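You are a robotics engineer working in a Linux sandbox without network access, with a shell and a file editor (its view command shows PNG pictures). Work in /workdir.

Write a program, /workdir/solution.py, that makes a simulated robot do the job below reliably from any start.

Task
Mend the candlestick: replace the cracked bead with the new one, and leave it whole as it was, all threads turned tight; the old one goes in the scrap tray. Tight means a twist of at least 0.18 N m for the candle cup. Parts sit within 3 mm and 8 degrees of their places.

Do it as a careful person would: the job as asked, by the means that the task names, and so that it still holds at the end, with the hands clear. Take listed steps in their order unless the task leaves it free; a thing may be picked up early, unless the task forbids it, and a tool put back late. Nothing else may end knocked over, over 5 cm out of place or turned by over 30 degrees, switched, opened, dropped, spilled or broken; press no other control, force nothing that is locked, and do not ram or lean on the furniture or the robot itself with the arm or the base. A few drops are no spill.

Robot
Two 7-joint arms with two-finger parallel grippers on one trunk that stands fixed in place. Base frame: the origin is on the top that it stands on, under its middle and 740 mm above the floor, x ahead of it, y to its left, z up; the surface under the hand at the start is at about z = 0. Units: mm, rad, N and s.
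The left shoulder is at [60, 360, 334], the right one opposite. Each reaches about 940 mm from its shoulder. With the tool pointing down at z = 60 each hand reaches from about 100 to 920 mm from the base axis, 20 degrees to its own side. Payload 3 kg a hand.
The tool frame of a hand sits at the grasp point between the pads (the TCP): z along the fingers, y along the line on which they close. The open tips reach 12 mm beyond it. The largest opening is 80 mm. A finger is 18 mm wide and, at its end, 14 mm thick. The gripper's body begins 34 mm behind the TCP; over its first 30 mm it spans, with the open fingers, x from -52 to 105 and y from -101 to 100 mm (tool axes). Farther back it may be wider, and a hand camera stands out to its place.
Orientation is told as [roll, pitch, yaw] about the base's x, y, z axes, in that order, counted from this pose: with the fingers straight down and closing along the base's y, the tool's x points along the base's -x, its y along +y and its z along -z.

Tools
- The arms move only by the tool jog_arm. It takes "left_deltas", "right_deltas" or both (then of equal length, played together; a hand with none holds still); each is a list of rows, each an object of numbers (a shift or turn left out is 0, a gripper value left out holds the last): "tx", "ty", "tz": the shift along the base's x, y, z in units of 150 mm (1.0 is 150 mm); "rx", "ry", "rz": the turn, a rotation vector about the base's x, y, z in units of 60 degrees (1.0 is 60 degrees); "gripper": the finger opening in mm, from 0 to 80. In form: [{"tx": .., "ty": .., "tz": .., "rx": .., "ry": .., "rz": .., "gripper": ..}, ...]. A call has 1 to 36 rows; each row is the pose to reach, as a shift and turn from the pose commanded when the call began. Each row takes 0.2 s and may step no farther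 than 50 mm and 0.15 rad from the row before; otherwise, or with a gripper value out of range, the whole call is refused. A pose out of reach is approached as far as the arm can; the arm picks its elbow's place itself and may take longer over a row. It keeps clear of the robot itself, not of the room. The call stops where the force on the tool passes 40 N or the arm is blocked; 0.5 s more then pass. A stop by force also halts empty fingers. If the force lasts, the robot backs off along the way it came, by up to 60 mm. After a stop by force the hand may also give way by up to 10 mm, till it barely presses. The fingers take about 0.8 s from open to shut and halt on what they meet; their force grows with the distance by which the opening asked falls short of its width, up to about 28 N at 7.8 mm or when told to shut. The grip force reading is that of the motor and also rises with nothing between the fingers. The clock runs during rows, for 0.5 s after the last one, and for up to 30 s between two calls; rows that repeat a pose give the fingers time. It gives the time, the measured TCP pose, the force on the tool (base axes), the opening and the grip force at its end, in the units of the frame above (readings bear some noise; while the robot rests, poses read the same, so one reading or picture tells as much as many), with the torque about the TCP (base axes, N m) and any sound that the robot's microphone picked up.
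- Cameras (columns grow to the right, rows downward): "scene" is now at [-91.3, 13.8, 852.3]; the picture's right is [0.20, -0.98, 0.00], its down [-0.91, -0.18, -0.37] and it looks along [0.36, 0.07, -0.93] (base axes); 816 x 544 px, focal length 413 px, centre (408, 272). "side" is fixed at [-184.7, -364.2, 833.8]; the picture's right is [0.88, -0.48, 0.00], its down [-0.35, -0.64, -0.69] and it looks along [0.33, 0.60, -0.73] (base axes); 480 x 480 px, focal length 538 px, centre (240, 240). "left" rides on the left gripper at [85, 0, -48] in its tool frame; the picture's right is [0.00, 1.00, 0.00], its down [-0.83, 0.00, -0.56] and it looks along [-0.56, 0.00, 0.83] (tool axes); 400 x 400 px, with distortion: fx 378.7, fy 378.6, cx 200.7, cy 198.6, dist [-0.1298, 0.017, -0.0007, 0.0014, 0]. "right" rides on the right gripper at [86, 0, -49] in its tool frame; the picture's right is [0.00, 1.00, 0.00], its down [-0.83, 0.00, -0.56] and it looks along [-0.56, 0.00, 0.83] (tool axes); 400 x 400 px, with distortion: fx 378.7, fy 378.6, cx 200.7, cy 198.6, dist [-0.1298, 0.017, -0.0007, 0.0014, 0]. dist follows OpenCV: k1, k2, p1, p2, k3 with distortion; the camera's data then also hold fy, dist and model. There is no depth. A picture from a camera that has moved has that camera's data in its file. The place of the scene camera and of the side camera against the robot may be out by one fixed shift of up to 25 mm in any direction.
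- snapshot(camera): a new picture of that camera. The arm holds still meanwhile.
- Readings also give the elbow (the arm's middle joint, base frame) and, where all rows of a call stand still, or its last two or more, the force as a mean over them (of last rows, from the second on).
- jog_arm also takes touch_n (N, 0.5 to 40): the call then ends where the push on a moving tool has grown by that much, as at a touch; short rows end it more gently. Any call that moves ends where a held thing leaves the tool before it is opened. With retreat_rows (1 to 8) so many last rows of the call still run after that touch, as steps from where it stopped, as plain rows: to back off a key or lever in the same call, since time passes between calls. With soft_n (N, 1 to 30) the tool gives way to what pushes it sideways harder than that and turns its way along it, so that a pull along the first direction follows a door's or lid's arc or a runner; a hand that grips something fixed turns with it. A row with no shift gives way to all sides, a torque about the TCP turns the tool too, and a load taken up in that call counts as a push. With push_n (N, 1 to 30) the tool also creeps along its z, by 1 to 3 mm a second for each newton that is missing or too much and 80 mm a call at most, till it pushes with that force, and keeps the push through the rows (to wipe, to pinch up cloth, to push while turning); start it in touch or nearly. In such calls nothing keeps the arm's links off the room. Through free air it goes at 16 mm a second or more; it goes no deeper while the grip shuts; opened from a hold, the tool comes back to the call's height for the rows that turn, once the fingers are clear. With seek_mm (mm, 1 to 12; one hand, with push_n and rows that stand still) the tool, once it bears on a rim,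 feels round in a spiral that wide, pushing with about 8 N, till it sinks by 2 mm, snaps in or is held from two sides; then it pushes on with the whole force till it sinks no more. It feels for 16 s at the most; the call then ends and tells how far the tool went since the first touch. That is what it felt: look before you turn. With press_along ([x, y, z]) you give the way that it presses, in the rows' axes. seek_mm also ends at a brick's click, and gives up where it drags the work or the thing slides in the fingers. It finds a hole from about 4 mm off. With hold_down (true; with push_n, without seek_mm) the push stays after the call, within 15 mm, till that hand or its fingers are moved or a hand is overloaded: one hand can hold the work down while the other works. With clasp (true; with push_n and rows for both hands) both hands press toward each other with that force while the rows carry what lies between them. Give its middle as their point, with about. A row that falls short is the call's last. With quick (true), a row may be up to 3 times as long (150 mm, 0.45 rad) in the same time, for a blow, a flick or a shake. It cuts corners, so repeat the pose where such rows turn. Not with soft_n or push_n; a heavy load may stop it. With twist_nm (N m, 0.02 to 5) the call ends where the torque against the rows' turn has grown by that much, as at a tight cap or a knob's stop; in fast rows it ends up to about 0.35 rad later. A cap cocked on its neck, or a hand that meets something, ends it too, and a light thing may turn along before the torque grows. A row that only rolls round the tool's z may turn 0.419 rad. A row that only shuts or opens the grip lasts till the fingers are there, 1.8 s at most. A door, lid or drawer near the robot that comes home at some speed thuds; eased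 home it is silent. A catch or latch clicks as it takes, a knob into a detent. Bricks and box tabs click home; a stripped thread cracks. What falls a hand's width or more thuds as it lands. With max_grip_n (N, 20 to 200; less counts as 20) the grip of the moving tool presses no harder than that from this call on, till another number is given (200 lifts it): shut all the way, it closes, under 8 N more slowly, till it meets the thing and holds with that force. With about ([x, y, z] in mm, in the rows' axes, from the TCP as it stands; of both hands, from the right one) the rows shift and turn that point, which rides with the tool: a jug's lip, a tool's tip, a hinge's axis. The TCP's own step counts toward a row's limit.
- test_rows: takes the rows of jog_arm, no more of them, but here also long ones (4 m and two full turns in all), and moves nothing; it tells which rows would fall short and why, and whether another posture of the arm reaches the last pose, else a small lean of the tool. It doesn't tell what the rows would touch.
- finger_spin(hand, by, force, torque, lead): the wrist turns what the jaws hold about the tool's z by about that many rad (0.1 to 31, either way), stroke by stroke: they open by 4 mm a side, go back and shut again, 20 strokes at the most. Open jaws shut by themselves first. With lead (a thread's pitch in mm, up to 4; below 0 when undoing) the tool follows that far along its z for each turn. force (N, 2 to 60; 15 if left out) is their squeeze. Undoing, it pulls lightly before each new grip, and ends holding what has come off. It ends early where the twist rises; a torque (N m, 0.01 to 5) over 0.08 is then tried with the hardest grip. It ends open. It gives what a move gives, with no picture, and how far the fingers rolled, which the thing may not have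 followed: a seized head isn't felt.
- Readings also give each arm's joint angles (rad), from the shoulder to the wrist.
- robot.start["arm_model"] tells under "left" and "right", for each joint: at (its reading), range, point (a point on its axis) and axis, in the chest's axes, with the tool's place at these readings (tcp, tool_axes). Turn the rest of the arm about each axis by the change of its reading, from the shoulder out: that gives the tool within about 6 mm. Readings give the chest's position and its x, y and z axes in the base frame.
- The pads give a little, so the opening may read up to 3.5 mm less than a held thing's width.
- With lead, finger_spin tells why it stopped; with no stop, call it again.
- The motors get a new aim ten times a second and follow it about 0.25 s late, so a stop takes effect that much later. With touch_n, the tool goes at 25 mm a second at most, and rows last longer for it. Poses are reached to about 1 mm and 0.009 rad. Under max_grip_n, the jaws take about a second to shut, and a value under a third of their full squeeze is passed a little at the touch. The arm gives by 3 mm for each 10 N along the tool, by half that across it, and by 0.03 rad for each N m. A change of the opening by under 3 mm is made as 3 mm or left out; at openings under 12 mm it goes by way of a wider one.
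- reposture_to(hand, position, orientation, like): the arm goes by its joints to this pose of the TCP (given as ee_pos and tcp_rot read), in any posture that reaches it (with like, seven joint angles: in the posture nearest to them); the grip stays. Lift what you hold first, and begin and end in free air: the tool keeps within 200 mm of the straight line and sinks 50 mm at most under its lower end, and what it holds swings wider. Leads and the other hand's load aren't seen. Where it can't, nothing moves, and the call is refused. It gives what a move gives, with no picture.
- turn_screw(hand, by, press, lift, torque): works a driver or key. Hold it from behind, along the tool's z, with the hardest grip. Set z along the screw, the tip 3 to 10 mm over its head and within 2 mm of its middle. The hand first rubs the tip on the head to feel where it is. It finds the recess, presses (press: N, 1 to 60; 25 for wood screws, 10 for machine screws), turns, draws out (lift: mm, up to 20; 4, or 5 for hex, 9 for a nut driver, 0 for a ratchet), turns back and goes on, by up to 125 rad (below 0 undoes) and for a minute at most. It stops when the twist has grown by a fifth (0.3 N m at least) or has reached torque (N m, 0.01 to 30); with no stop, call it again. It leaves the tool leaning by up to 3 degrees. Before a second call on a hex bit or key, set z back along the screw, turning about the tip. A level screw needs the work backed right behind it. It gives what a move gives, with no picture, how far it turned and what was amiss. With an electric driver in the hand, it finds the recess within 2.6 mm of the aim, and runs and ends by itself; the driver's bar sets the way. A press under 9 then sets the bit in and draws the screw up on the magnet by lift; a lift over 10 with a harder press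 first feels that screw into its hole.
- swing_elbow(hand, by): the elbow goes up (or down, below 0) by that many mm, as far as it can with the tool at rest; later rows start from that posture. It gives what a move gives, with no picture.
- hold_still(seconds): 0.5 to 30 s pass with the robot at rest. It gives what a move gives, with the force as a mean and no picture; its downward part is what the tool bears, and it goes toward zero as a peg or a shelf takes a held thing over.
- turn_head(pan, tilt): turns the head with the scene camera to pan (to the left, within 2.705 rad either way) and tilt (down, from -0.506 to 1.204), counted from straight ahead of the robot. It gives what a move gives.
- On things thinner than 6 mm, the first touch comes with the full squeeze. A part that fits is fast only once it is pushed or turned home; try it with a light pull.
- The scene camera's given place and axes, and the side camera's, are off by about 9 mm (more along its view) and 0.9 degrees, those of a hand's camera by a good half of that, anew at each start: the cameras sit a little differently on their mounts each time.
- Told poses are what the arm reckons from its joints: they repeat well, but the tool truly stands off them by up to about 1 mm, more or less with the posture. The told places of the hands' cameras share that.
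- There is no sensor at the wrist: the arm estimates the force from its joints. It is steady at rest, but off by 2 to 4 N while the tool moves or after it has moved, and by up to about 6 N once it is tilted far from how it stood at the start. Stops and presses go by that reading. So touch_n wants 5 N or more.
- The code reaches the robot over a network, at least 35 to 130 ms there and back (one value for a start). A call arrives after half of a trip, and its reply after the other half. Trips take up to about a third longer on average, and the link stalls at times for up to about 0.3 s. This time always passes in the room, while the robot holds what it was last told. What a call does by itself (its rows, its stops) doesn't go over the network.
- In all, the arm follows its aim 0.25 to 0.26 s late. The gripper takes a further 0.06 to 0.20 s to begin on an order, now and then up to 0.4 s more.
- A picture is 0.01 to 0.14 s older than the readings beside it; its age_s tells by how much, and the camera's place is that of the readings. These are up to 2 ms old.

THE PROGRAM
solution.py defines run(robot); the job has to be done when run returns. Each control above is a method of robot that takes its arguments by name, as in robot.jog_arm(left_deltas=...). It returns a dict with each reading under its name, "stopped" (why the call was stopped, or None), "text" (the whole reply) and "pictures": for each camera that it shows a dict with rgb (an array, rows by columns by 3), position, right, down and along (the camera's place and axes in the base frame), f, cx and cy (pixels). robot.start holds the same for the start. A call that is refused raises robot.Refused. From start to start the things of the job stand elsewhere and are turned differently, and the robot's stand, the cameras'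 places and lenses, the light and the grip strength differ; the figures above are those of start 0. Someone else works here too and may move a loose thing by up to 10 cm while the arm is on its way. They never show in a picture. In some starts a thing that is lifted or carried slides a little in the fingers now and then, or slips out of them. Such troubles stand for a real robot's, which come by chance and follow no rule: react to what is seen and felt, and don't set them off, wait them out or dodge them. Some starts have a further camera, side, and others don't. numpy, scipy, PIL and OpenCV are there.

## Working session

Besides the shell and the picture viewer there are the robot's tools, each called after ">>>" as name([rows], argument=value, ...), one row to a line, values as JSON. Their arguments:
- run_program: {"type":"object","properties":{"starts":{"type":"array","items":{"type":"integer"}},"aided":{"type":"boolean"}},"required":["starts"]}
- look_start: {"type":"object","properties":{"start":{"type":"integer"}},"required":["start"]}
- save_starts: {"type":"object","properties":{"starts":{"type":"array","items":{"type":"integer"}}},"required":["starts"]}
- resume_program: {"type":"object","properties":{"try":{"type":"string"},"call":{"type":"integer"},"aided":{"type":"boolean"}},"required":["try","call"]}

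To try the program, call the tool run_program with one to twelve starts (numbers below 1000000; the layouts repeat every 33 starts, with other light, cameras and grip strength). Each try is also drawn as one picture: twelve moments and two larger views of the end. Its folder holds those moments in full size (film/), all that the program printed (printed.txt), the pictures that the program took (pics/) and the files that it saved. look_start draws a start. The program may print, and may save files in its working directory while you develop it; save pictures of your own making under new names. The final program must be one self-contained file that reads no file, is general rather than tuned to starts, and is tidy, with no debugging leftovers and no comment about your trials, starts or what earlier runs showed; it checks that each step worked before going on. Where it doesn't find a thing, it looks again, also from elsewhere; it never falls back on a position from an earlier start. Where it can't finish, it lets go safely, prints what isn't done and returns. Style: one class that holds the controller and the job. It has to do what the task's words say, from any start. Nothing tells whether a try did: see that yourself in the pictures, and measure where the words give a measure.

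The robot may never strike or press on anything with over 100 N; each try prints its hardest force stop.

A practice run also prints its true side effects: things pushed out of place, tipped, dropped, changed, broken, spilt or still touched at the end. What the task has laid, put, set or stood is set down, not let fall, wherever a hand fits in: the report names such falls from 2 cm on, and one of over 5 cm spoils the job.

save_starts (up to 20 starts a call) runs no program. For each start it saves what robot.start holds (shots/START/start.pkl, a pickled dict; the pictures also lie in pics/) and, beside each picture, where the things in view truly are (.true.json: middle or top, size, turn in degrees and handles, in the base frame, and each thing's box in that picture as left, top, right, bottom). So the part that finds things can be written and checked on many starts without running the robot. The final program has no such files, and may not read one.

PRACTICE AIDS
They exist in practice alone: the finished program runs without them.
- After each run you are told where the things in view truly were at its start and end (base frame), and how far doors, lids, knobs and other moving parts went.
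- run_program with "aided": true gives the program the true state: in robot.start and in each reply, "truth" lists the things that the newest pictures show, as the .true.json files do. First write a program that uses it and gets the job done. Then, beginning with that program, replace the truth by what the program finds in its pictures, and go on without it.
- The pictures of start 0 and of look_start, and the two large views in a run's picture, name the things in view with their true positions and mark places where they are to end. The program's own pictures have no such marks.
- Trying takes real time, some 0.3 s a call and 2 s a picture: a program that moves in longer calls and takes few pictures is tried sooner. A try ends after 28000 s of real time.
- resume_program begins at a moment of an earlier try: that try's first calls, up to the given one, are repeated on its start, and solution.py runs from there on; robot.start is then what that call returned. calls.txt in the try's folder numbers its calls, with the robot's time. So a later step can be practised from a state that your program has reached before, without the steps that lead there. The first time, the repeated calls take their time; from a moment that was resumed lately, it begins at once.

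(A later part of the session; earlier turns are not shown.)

View /workdir/view/m0.png

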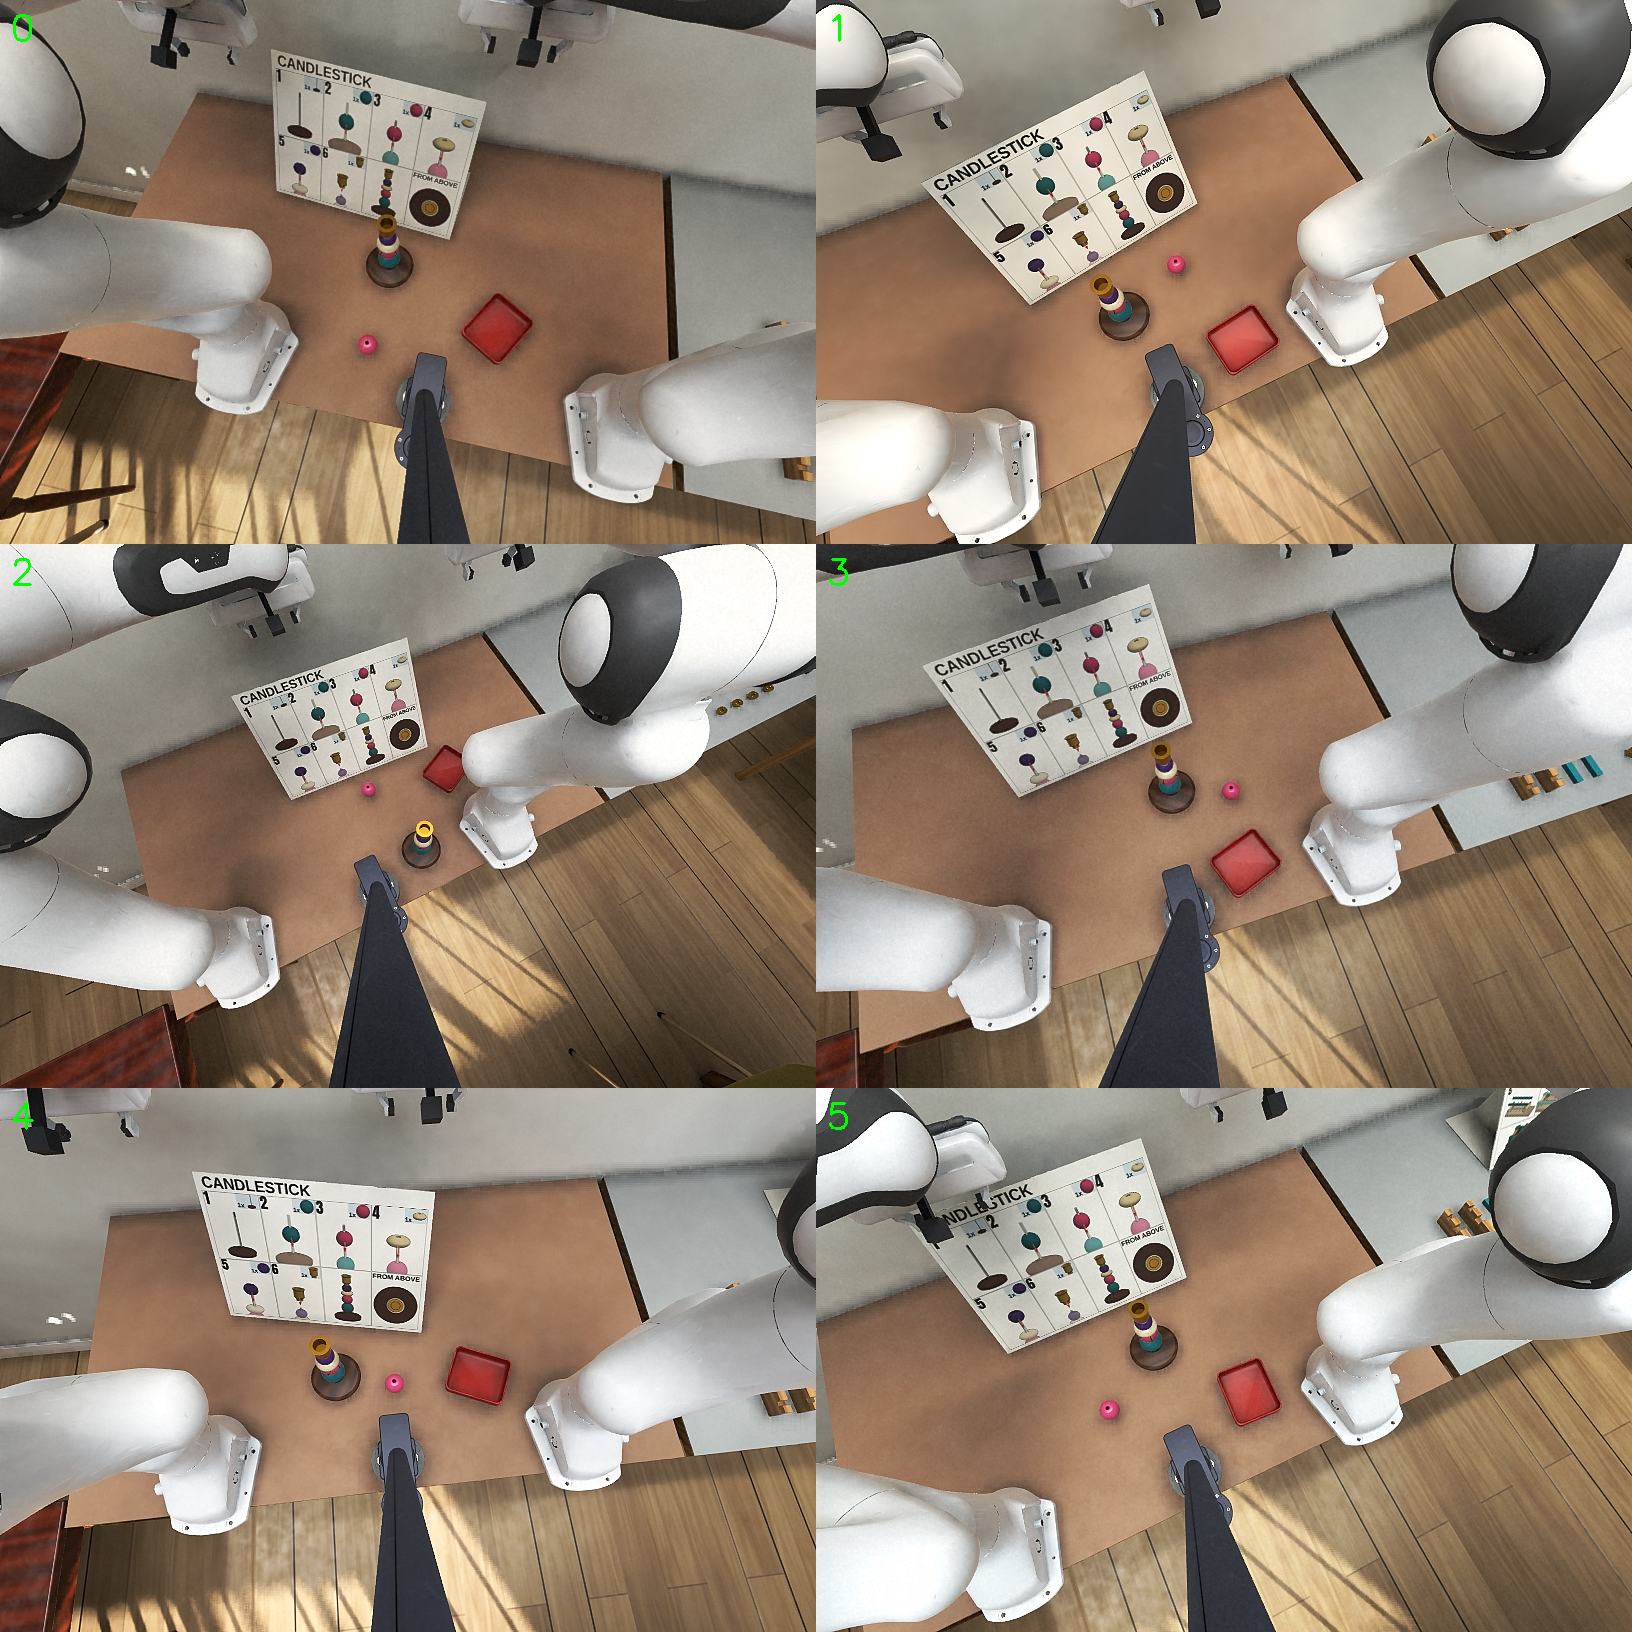

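View /workdir/view/m12.png

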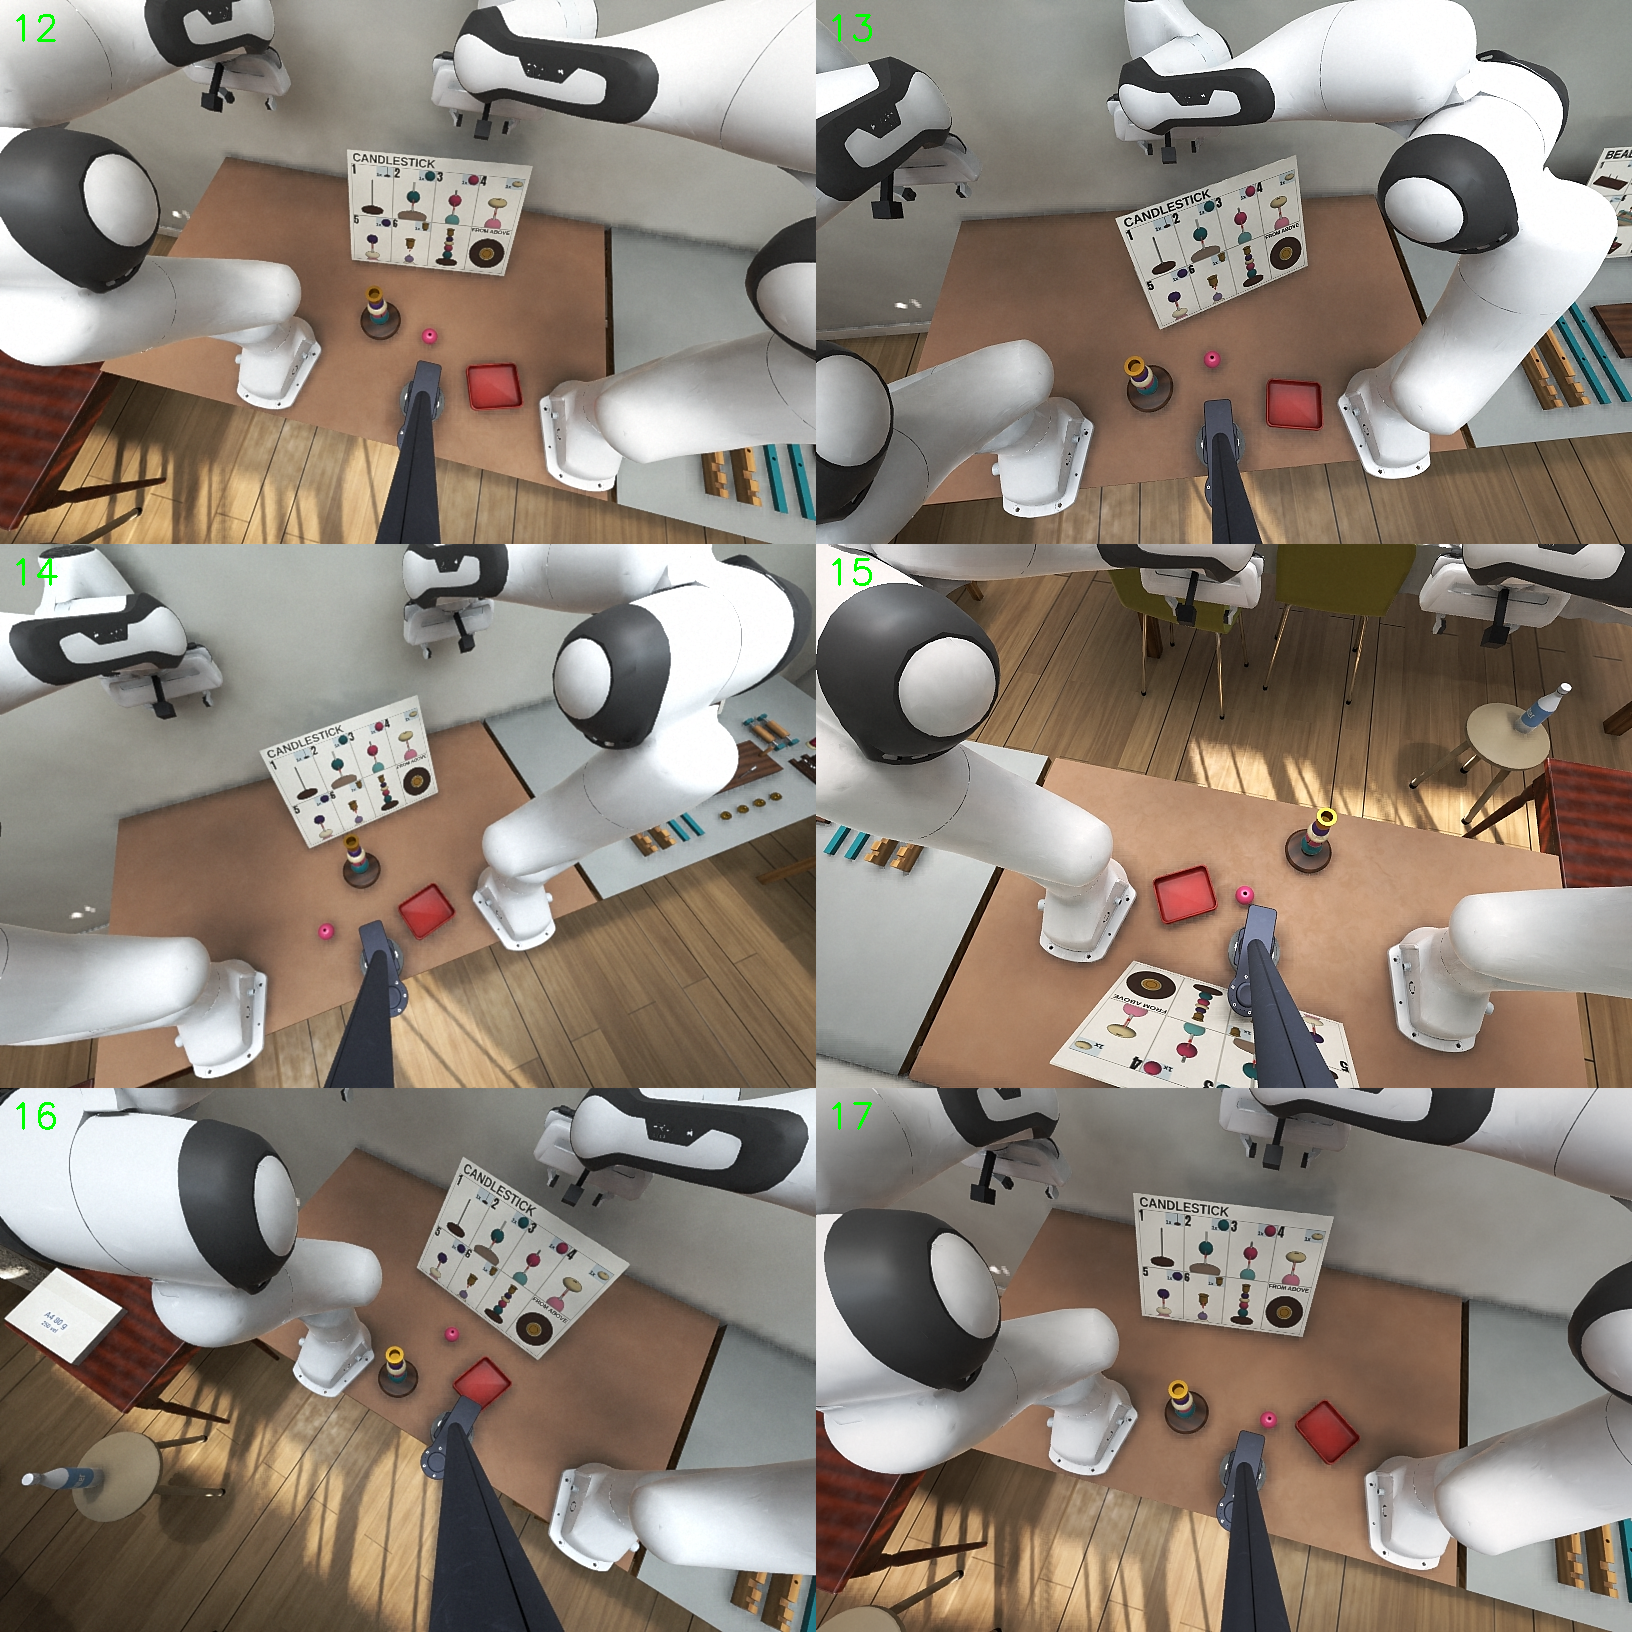

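View /workdir/view/m24.png

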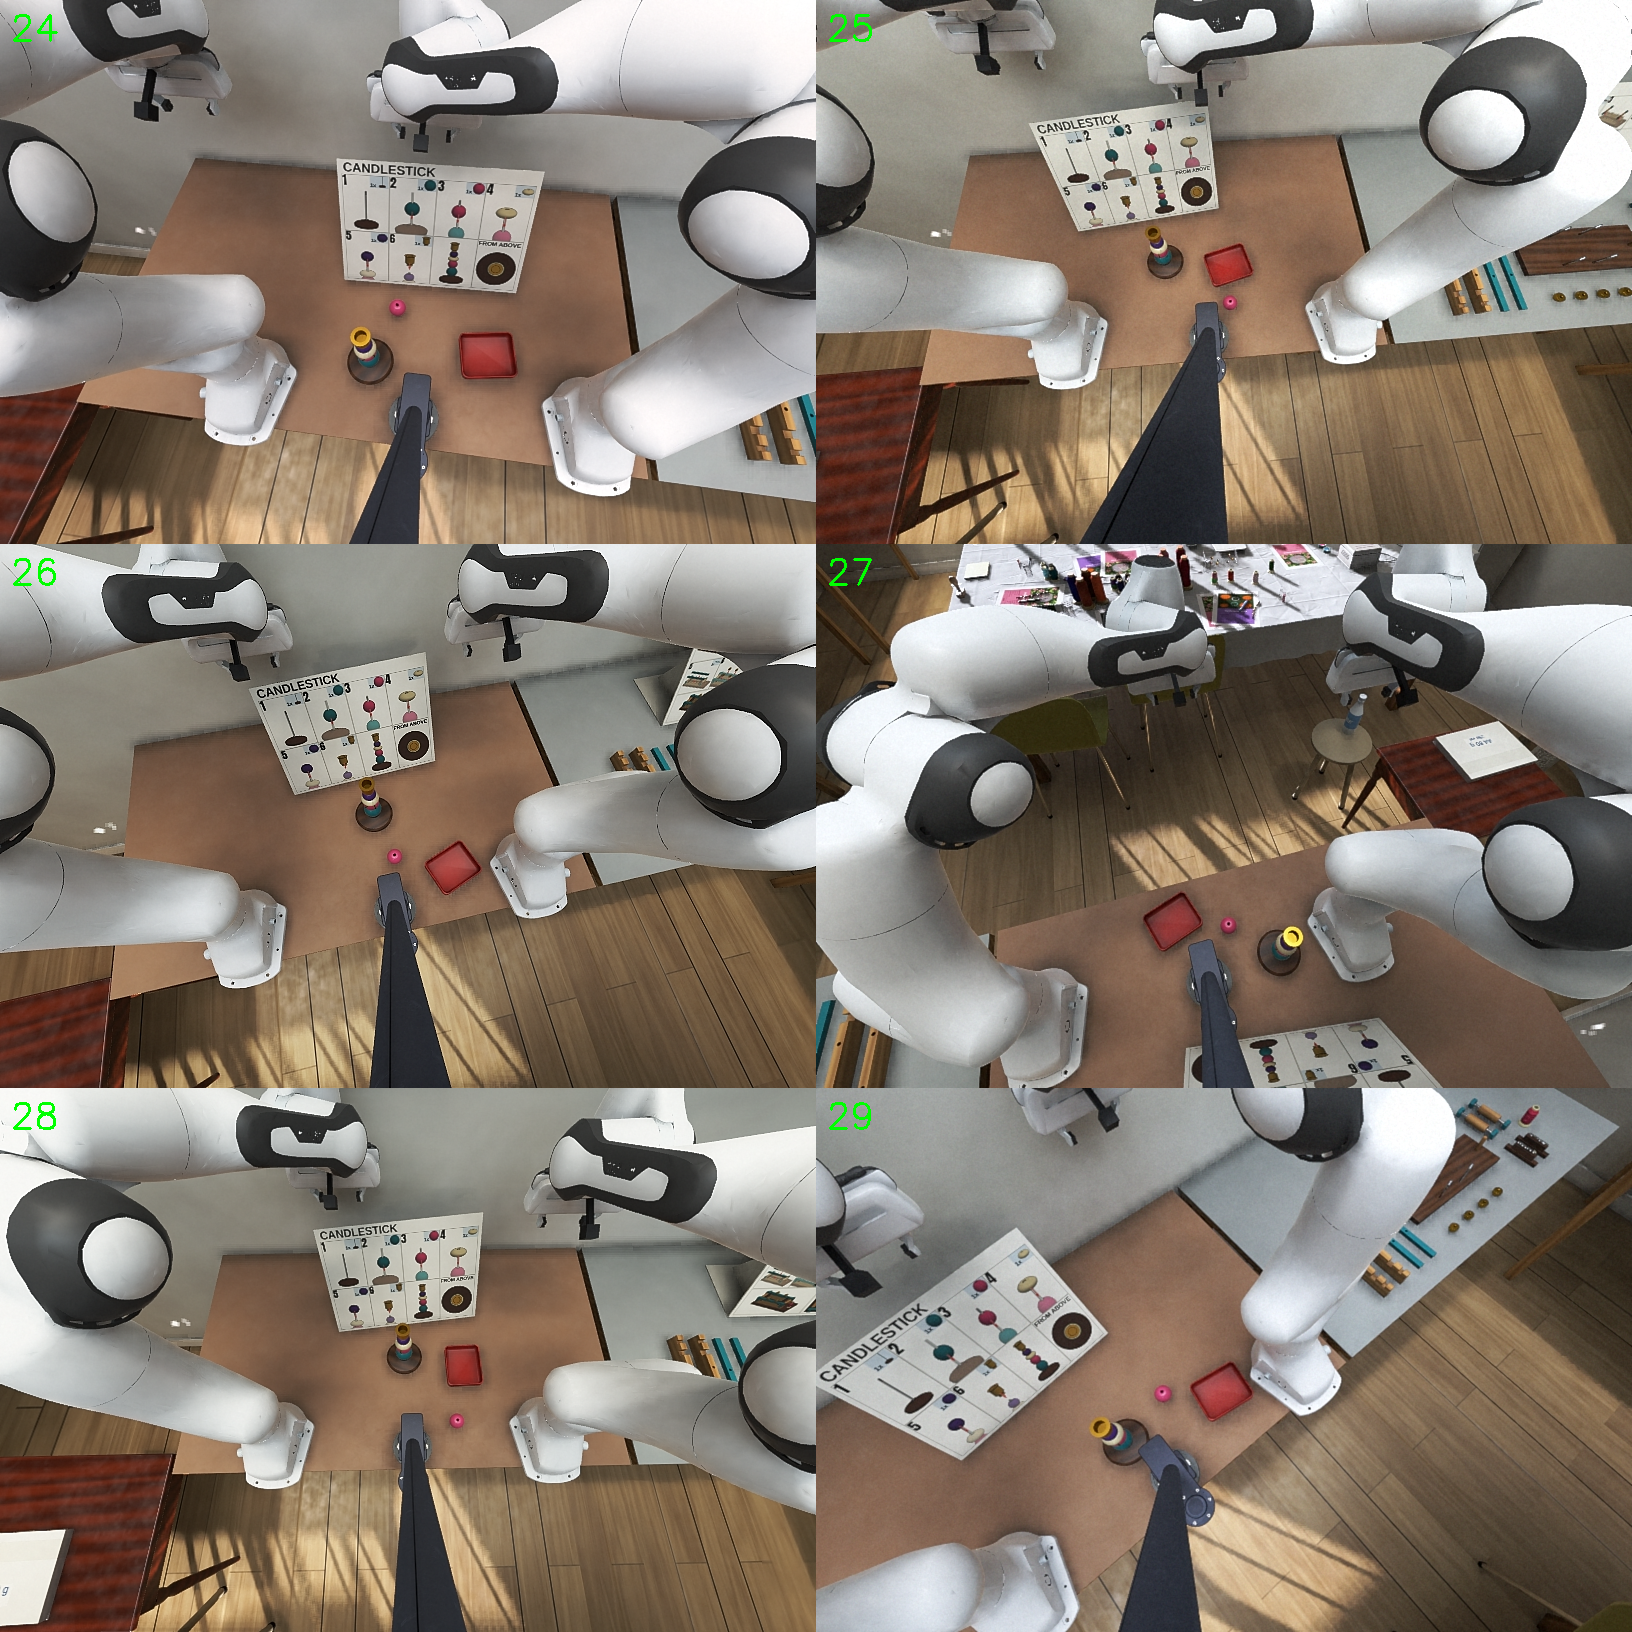

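```bash
cd /workdir; mkdir -p dev; cat > dev/base.py <<'E'
import math, pickle
import numpy as np, cv2
from scipy.spatial.transform import Rotation as Rot
DOWN=np.diag([-1.,1.,-1.])
def pose_R(rpy): return Rot.from_euler('xyz',rpy).as_matrix()@DOWN
def yawR(yaw,lean=0.):
    return Rot.from_euler('z',yaw).as_matrix()@Rot.from_euler('y',lean).as_matrix()@DOWN
class B:
    def __init__(s,robot):
        s.r=robot; s.last=robot.start; s.log=[]
        s.truth={t['name']:t for t in s.things(robot.start)}
    def things(s,rep):
        t=rep.get('truth') or []
        return t
    def take(s,rep,show=False):
        if 'left_ee_pos' in rep: s.last=rep
        if show: print(rep['text'])
        return rep
    def pose(s,h): return np.array(s.last[h+'_ee_pos'],float),pose_R(s.last[h+'_tcp_rot'])
    def rows(s,h,p,R,step=40,rs=0.14,n=None,grip=None):
        p0,R0=s.pose(h); d=np.asarray(p,float)-p0; rv=Rot.from_matrix(R@R0.T).as_rotvec()
        n=n or max(1,int(math.ceil(max(np.linalg.norm(d)/step,np.linalg.norm(rv)/rs))))
        out=[]
        for i in range(1,n+1):
            a=d*i/n/150; b=rv*i/n/(math.pi/3)
            r=dict(tx=a[0],ty=a[1],tz=a[2],rx=b[0],ry=b[1],rz=b[2])
            if grip is not None: r['gripper']=grip
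            out.append({k:float(v) for k,v in r.items()})
        return out
    def move(s,h,p,R=None,step=40,grip=None,show=False,**kw):
        if R is None: R=s.pose(h)[1]
        rep=s.take(s.r.jog_arm(**{h+'_deltas':s.rows(h,p,R,step,grip=grip)},**kw),show)
        q,Q=s.pose(h)
        print(h,'move',np.round(p,1),'err',np.round(q-p,1),round(float(Rot.from_matrix(Q@R.T).magnitude()),3),'F',rep[h+'_contact_force'],'M',rep[h+'_moment'],'op',rep[h+'_opening'],rep[h+'_grip_force'],rep['stopped'],rep[h+'_joint angles'])
        return rep
    def snap(s,c,name):
        rep=s.r.snapshot(camera=c); p=rep['pictures'][c]
        cv2.imwrite(name+'.png',p['rgb'][:,:,::-1])
        return rep
E
cat > dev/e1.py <<'E'
def run(robot):
    b=B(robot)
    print(robot.start.keys()); print(robot.start.get('truth'))
    c=np.array([265.,124,0])
    rep=b.move('left',[265,300,330],yawR(-0.5),show=True)
    print(rep.keys(), list(rep['pictures']))
    t=robot.test_rows(left_deltas=b.rows('left',[84,128,18],yawR(-1.57),n=4)); print(t)
    t=robot.test_rows(left_deltas=b.rows('left',[20,20,100],yawR(-1.57),n=4)); print(t['text'])
    b.move('left',[265,124,300],yawR(0)); r=b.snap('left','a1'); print(r.keys(), r['text'])
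    b.move('left',[265,124,230],yawR(0)); b.snap('left','a2')
    b.move('left',[265,124,230],yawR(-1.57)); b.snap('left','a3')
    b.move('left',[265,250,230],yawR(-1.57)); 
    b.move('left',[265,250,130],yawR(-1.57,-0.5)); b.snap('left','a4')
    b.move('left',[265,230,70],yawR(-1.57,-0.5)); b.snap('left','a5')
    b.move('left',[265,280,230],yawR(-1.57)); 
    b.move('left',[200,200,300],yawR(-2.3,-0.3)); b.snap('left','a6')
    b.move('left',[200,200,300],yawR(-2.3,-0.8)); b.snap('left','a7')
    b.move('left',[300,200,300],yawR(0,-0.3)); b.snap('left','a8')
    r=robot.turn_head(pan=0,tilt=1.2); print(r['text'], list(r['pictures']))
    b.snap('scene','a9'); b.snap('side','a10')
E
cat dev/base.py dev/e1.py > solution.py
```

```text
(no output)
```

>>> run_program(starts=[0], aided=true)

```text
start 0: the program ran to its end; ended at 18 s after 24 calls; force stops 0; side effects: none; picture: runs/003_start0/film.png
truly, at the start (base frame, mm): candlestick foot middle [265.0, 124.0, 81.0], turned -122.0 degrees; large bead middle [265.0, 124.0, 51.0], turned -122.0 degrees; bead middle [84.0, 128.0, 18.0], turned 9.0 degrees; flat bead middle [265.0, 124.0, 117.0], turned -122.0 degrees; small bead middle [265.0, 124.0, 140.0], turned -122.0 degrees; candle cup middle [265.0, 124.0, 173.0], turned -122.0 degrees; cracked bead middle [265.0, 124.0, 90.0], turned -122.0 degrees; scrap tray top [172.0, -121.0, 4.0], turned 148.0 degrees; candlestick leaflet middle [471.0, 207.0, 133.0], turned -96.0 degrees
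truly, at the end (base frame, mm): candlestick foot middle [265.0, 124.0, 81.0], turned -122.0 degrees; large bead middle [265.0, 124.0, 51.0], turned -122.0 degrees; bead middle [84.0, 128.0, 18.0], turned 9.0 degrees; flat bead middle [265.0, 124.0, 117.0], turned -122.0 degrees; small bead middle [265.0, 124.0, 140.0], turned -122.0 degrees; candle cup middle [265.0, 124.0, 173.0], turned -122.0 degrees; cracked bead middle [265.0, 124.0, 90.0], turned -122.0 degrees; scrap tray top [172.0, -121.0, 4.0], turned 148.0 degrees; candlestick leaflet middle [471.0, 207.0, 133.0], turned -96.0 degrees; scrap tray middle [172.0, -121.0, 12.0], turned 148.0 degrees
he robot's body; short by 26.0 mm and 0.07 rad; no clear posture reaches the last pose from here)
left move [265 124 300] err [ 0.  -0.9 -0.4] 0.005 F [0.4, 0.6, 0.3] M [-0.2, 0.22, 0.07] op 80.0 0.0 None [0.113, -0.934, 0.705, 2.779, 0.583, 1.227, 0.361]
dict_keys(['stopped', 'text', 'taken', 'truth', 'pictures']) taken
left move [265 124 230] err [-0.4  1.1  0.5] 0.008 F [0.0, 0.0, 0.1] M [-0.02, 0.04, 0.21] op 80.0 0.0 None [0.131, -0.813, 0.813, 2.894, 0.688, 0.995, 0.337]
left move [265 124 230] err [ 0.3 -0.6  0.1] 0.007 F [-1.1, -0.6, -0.8] M [0.08, -0.04, 0.17] op 80.0 0.0 None [0.403, -0.667, 0.522, 2.913, 0.407, 0.873, -1.018]
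left move [265 250 230] err [0.1 0.1 0.4] 0.004 F [0.9, -0.6, 0.4] M [-0.12, 0.12, -0.05] op 80.0 0.1 None [-0.463, -1.669, 1.073, 3.033, 1.087, 1.719, -1.937]
left move [265 250 130] err [ 1.5 -0.2 96.3] 0.477 F [0.3, -1.1, 2.6] M [-0.07, 0.14, 0.08] op 80.0 0.1 None [-0.511, -1.721, 1.103, 3.032, 1.14, 1.785, -1.976]
left move [265 230  70] err [  1.7  18.6 154.7] 0.469 F [0.6, -0.1, 1.1] M [-0.13, 0.2, 0.17] op 80.0 0.1 None [-0.508, -1.717, 1.107, 3.037, 1.152, 1.782, -1.974]
left move [265 280 230] err [  3.  -21.3  -2.9] 0.018 F [1.2, 0.0, 0.1] M [-0.16, 0.24, 0.05] op 80.0 0.0 None [-0.543, -1.726, 1.098, 3.033, 1.126, 1.789, -2.012]
left move [200 200 300] err [ 34.   29.6 -36.4] 0.39 F [1.6, 0.3, -0.1] M [-0.04, 0.32, 0.0] op 80.0 0.1 None [-0.351, -1.546, 0.808, 3.019, 0.922, 1.751, -2.182]
left move [200 200 300] err [ 0.  -0.2  0.8] 0.005 F [1.9, 0.8, 0.6] M [0.12, 0.18, -0.11] op 80.0 0.1 None [-0.232, -1.038, 0.382, 2.964, 0.841, 1.841, -2.48]
left move [300 200 300] err [-84.4  -0.1   0. ] 1.971 F [1.7, -0.1, 0.3] M [-0.03, 0.09, -0.09] op 80.0 0.1 None [-0.26, -1.182, 0.377, 3.03, 0.932, 1.78, -2.162]
clock: 17.6
left_ee_pos: [215.9, 200.2, 299.9]
left_tcp_rot: [-0.11, -0.743, -1.878]
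left_contact_force: [1.2, 0.0, 0.2]
left_moment: [-0.04, -0.01, -0.04]
left_opening: 80.0
left_grip_force: 0.1
left_joint angles: [-0.262, -1.18, 0.377, 3.03, 0.93, 1.78, -2.162]
left_elbow: [-186.0, 263.1, 525.9]
right_ee_pos: [483.5, -37.6, 396.4]
right_tcp_rot: [0.0, 0.0, 0.0]
right_contact_force: [0.2, -0.7, -0.6]
right_moment: [0.01, 0.02, -0.04]
right_opening: 80.0
right_grip_force: 0.0
right_joint angles: [0.562, -0.087, 0.086, 2.004, 0.007, 1.225, 0.644]
right_elbow: [102.0, -325.0, 655.9]
chest position: [-0.1, -0.1, 334.0]
chest axes: [[1.0, 0.0, 0.0], [0.0, 1.0, 0.0], [0.0, 0.0, 1.0]]
head pan, tilt: [0.0, 1.199] []
```

```bash
cd /workdir; ls -R runs/003_start0 | head -60; head -c 6000 runs/003_start0/printed.txt; cat runs/003_start0/calls.txt | cut -c1-200
```

```text
runs/003_start0:
a1.png
a10.png
a2.png
a3.png
a4.png
a5.png
a6.png
a7.png
a8.png
a9.png
calls.txt
film
film.png
pics
printed.txt
solution.py

runs/003_start0/film:
00_0s.png
01_0s.png
02_8s.png
03_8s.png
04_8s.png
05_13s.png
06_13s.png
07_18s.png
08_18s.png
09_18s.png
10_18s.png
11_18s.png

runs/003_start0/pics:
000_left.json
000_left.png
000_right.json
000_right.png
000_scene.json
000_scene.png
000_side.json
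000_side.png
005_left.json
005_left.png
007_left.json
007_left.png
010_left.json
010_left.png
013_left.json
013_left.png
015_left.json
015_left.png
019_left.json
019_left.png
021_left.json
021_left.png
023_left.json
023_left.png
025_scene.json
025_scene.png
026_side.json
dict_keys(['stopped', 'text', 'clock', 'left_ee_pos', 'left_tcp_rot', 'left_contact_force', 'left_moment', 'left_opening', 'left_grip_force', 'left_joint angles', 'left_elbow', 'right_ee_pos', 'right_tcp_rot', 'right_contact_force', 'right_moment', 'right_opening', 'right_grip_force', 'right_joint angles', 'right_elbow', 'chest position', 'chest axes', 'head pan, tilt', 'truth', 'pictures', 'arm_model'])
[{'name': 'candlestick foot', 'centre': [265.0, 124.0, 81.0], 'size': [103.0, 103.0, 162.0], 'yaw': -122.0, 'tilt': 0, 'foot_top_z': [0.0, 162.0]}, {'name': 'large bead', 'centre': [265.0, 124.0, 51.0], 'size': [46.0, 46.0, 42.0], 'yaw': -122.0, 'tilt': 0, 'foot_top_z': [30.0, 72.0]}, {'name': 'bead', 'centre': [84.0, 128.0, 18.0], 'size': [40.0, 40.0, 36.0], 'yaw': 9.0, 'tilt': 0, 'foot_top_z': [0.0, 36.0]}, {'name': 'flat bead', 'centre': [265.0, 124.0, 117.0], 'size': [44.0, 44.0, 19.0], 'yaw': -122.0, 'tilt': 0, 'foot_top_z': [108.0, 127.0]}, {'name': 'small bead', 'centre': [265.0, 124.0, 140.0], 'size': [34.0, 34.0, 26.0], 'yaw': -122.0, 'tilt': 0, 'foot_top_z': [127.0, 153.0]}, {'name': 'candle cup', 'centre': [265.0, 124.0, 173.0], 'size': [36.0, 36.0, 40.0], 'yaw': -122.0, 'tilt': 0, 'foot_top_z': [153.0, 193.0]}, {'name': 'cracked bead', 'centre': [265.0, 124.0, 90.0], 'size': [40.0, 40.0, 36.0], 'yaw': -122.0, 'tilt': 0, 'foot_top_z': [72.0, 108.0]}, {'name': 'scrap tray', 'top': [172.0, -121.0, 4.0], 'size': [114.0, 94.0], 'yaw': 148.0}, {'name': 'candlestick leaflet', 'centre': [471.0, 207.0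, 133.0], 'size': [420.0, 193.0, 265.0], 'yaw': -96.0, 'tilt': 0, 'foot_top_z': [0.0, 265.0]}]
clock: 2.0
left_ee_pos: [264.8, 300.0, 329.6]
left_tcp_rot: [0.002, 0.0, -0.497]
left_contact_force: [0.4, 0.9, -0.6]
left_moment: [-0.03, 0.21, 0.16]
left_opening: 80.0
left_grip_force: 0.0
left_joint angles: [0.093, -1.229, 0.166, 2.955, 0.155, 1.41, -0.374]
left_elbow: [-210.0, 371.0, 516.9]
right_ee_pos: [483.5, -37.6, 396.3]
right_tcp_rot: [0.0, 0.0, 0.0]
right_contact_force: [0.4, -0.4, -0.4]
right_moment: [0.04, 0.14, -0.01]
right_opening: 80.0
right_grip_force: 0.1
right_joint angles: [0.564, -0.086, 0.086, 2.002, 0.007, 1.225, 0.644]
right_elbow: [102.8, -325.0, 656.1]
left joints allow a turn about the tool's z of: [4.363, -3.142]
chest position: [-0.1, -0.1, 334.0]
chest axes: [[1.0, 0.0001, 0.0], [-0.0001, 1.0, 0.0], [0.0, 0.0, 1.0]]
head pan, tilt: [0.199, 1.196]
left move [265 300 330] err [-0.2  0.  -0.4] 0.004 F [0.4, 0.9, -0.6] M [-0.03, 0.21, 0.16] op 80.0 0.0 None [0.093, -1.229, 0.166, 2.955, 0.155, 1.41, -0.374]
dict_keys(['stopped', 'text', 'clock', 'left_ee_pos', 'left_tcp_rot', 'left_contact_force', 'left_moment', 'left_opening', 'left_grip_force', 'left_joint angles', 'left_elbow', 'right_ee_pos', 'right_tcp_rot', 'right_contact_force', 'right_moment', 'right_opening', 'right_grip_force', 'right_joint angles', 'right_elbow', "left joints allow a turn about the tool's z of", 'chest position', 'chest axes', 'head pan, tilt', 'truth', 'pictures']) []
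{'stopped': None, 'text': 'left hand would fall short: row 1, 2, 3, 4 (row 1: joint 2, 4 at its end (1 is at the shoulder); short by 32.0 mm and 0.087 rad; another posture of the arm reaches the last pose)', 'left hand would fall short': 'row 1, 2, 3, 4 (row 1: joint 2, 4 at its end (1 is at the shoulder); short by 32.0 mm and 0.087 rad; another posture of the arm reaches the last pose)', 'truth': [{'name': 'candlestick foot', 'centre': [265.0, 124.0, 81.0], 'size': [103.0, 103.0, 162.0], 'yaw': -122.0, 'tilt': 0, 'foot_top_z': [0.0, 162.0]}, {'name': 'large bead', 'centre': [265.0, 124.0, 51.0], 'size': [46.0, 46.0, 42.0], 'yaw': -122.0, 'tilt': 0, 'foot_top_z': [30.0, 72.0]}, {'name': 'bead', 'centre': [84.0, 128.0, 18.0], 'size': [40.0, 40.0, 36.0], 'yaw': 9.0, 'tilt': 0, 'foot_top_z': [0.0, 36.0]}, {'name': 'flat bead', 'centre': [265.0, 124.0, 117.0], 'size': [44.0, 44.0, 19.0], 'yaw': -122.0, 'tilt': 0, 'foot_top_z': [108.0, 127.0]}, {'name': 'small bead', 'centre': [265.0, 124.0, 140.0], 'size': [34.0, 34.0, 26.0], 'yaw': -122.0, 'tilt': 0, 'foot_top_z': [127.0, 153.0]}, {'name': 'candle cup', 'centre': [265.0, 124.0, 173.0], 'size': [36.0, 36.0, 40.0], 'yaw': -122.0, 'tilt': 0, 'foot_top_z': [153.0, 193.0]}, {'name': 'cracked bead', 'centre': [265.0, 124.0, 90.0], 'size': [40.0, 40.0, 36.0], 'yaw': -122.0, 'tilt': 0, 'foot_top_z': [72.0, 108.0]}, {'name': 'scrap tray', 'top': [172.0, -121.0, 4.0], 'size': [114.0, 94.0], 'yaw': 148.0}, {'name': 'candlestick leaflet', 'centre': [471.0, 207.0, 133.0], 'size': [420.0, 193.0, 265.0], 'yaw': -96.0, 'tilt': 0, 'foot_top_z': [0.0, 265.0]}], 'pictures': {}}
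left hand would fall short: row 1, 2, 3, 4 (row 1: the arm would meet the robot's body; short by 26.0 mm and 0.07 rad; no clear posture reaches the last pose from here)
left move [265 124 300] err [ 0.  -0.9 -0.4] 0.005 F [0.4, 0.6, 0.3] M [-0.2, 0.22, 0.07] op 80.0 0.0 None [0.113, -0.934, 0.705, 2.779, 0.583, 1.227, 0.361]
dict_keys(['stopped', 'text', 'taken', 'truth', 'pictures']) taken
left move [265 124 230] err [-0.4  1.1  0.5] 0.008 F [0.0, 0.0, 0.1] M [-0.02, 0.04, 0.21] op 80.0 0.0 None [0.131, -0.813, 0.813, 2.894, 0.688, 0.995, 0.337]
left move [265 124 230] err [ 0.3 -0.6  0.1] 0.007 F [-1.1, -0.6, -0.8] M [0.08, -0.04, 0.17] op 80.0 0.0 None [0.403, -0.667, 0.522, 2.913, 0.407, 0.873, -1.018]
left move [265 250 230] err [0.1 0.1 0.4] 0.004 F [0.9, -0.6, 0.4] M [-0.12, 0.12, -0.05] op 80.0 0.1 None [-0.463, -1.669, 1.073, 3.033, 1.087, 1.719, -1.937]
left move [265 250 130] err [ 1.5 -0.2 96.3] 0.477 F [0.3, -1.1, 2.6] M [-0.07, 0.14, 0.08] op 80.0 0.1 None [-0.511, -1.721, 1.103, 3.032, 1.14, 1.785, -1.976]
left move [265 230  70] err [  1.7  18.6 154.7] 0.469 F [0.6, -0.1, 1.1] M [-0.13, 0.2, 0.17] op 80.0 0.1 None [-0.508, -1.717, 1.107, 3.037, 1.152, 1.782, -1.974]
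left move [265 280 230] err [  3.  -21.3  -2.9] 0.018 F [1.2, 0.0, 0.1] M [-0.16, 0.24, 0.05] op 80.0 0.0 None [-0.543, -1.726, 1.098, 3.033, 1.121 2.0 s jog_arm
2 2.0 s test_rows
3 2.1 s test_rows
4 3.7 s jog_arm
5 3.7 s snapshot
6 4.7 s jog_arm
7 4.8 s snapshot
8 7.8 s jog_arm
9 7.8 s snapshot
10 9.4 s jog_arm
11 10.1 s jog_arm
12 10.2 s snapshot
13 11.0 s jog_arm
14 11.0 s snapshot
15 11.8 s jog_arm
16 13.2 s jog_arm
17 13.2 s snapshot
18 15.0 s jog_arm
19 15.2 s snapshot
20 16.4 s jog_arm
21 16.4 s snapshot
22 17.6 s turn_head
23 17.7 s snapshot
24 17.8 s snapshot
```

```bash
cd /workdir; cat > dev/mont.py <<'E'
import sys,cv2,numpy as np
out,cols,size=sys.argv[1],int(sys.argv[2]),int(sys.argv[3]); ims=[]
for f in sys.argv[4:]:
    im=cv2.imread(f); h,w=im.shape[:2]; k=size/max(h,w); im=cv2.resize(im,None,fx=k,fy=k,interpolation=cv2.INTER_AREA if k<1 else cv2.INTER_CUBIC)
    cv2.putText(im,f.split('/')[-1][:-4],(4,14),0,.45,(0,255,0),1); ims.append(im)
H=max(i.shape[0] for i in ims); W=max(i.shape[1] for i in ims)
ims=[cv2.copyMakeBorder(i,0,H-i.shape[0],0,W-i.shape[1],0) for i in ims]
while len(ims)%cols: ims.append(np.zeros_like(ims[0]))
cv2.imwrite(out,np.vstack([np.hstack(ims[i:i+cols]) for i in range(0,len(ims),cols)]))
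E
cd runs/003_start0; python3 ../../dev/mont.py ../../view/a.png 3 500 a1.png a2.png a3.png a4.png a6.png a7.png a8.png a9.png a10.png
```

```text
(no output)
```

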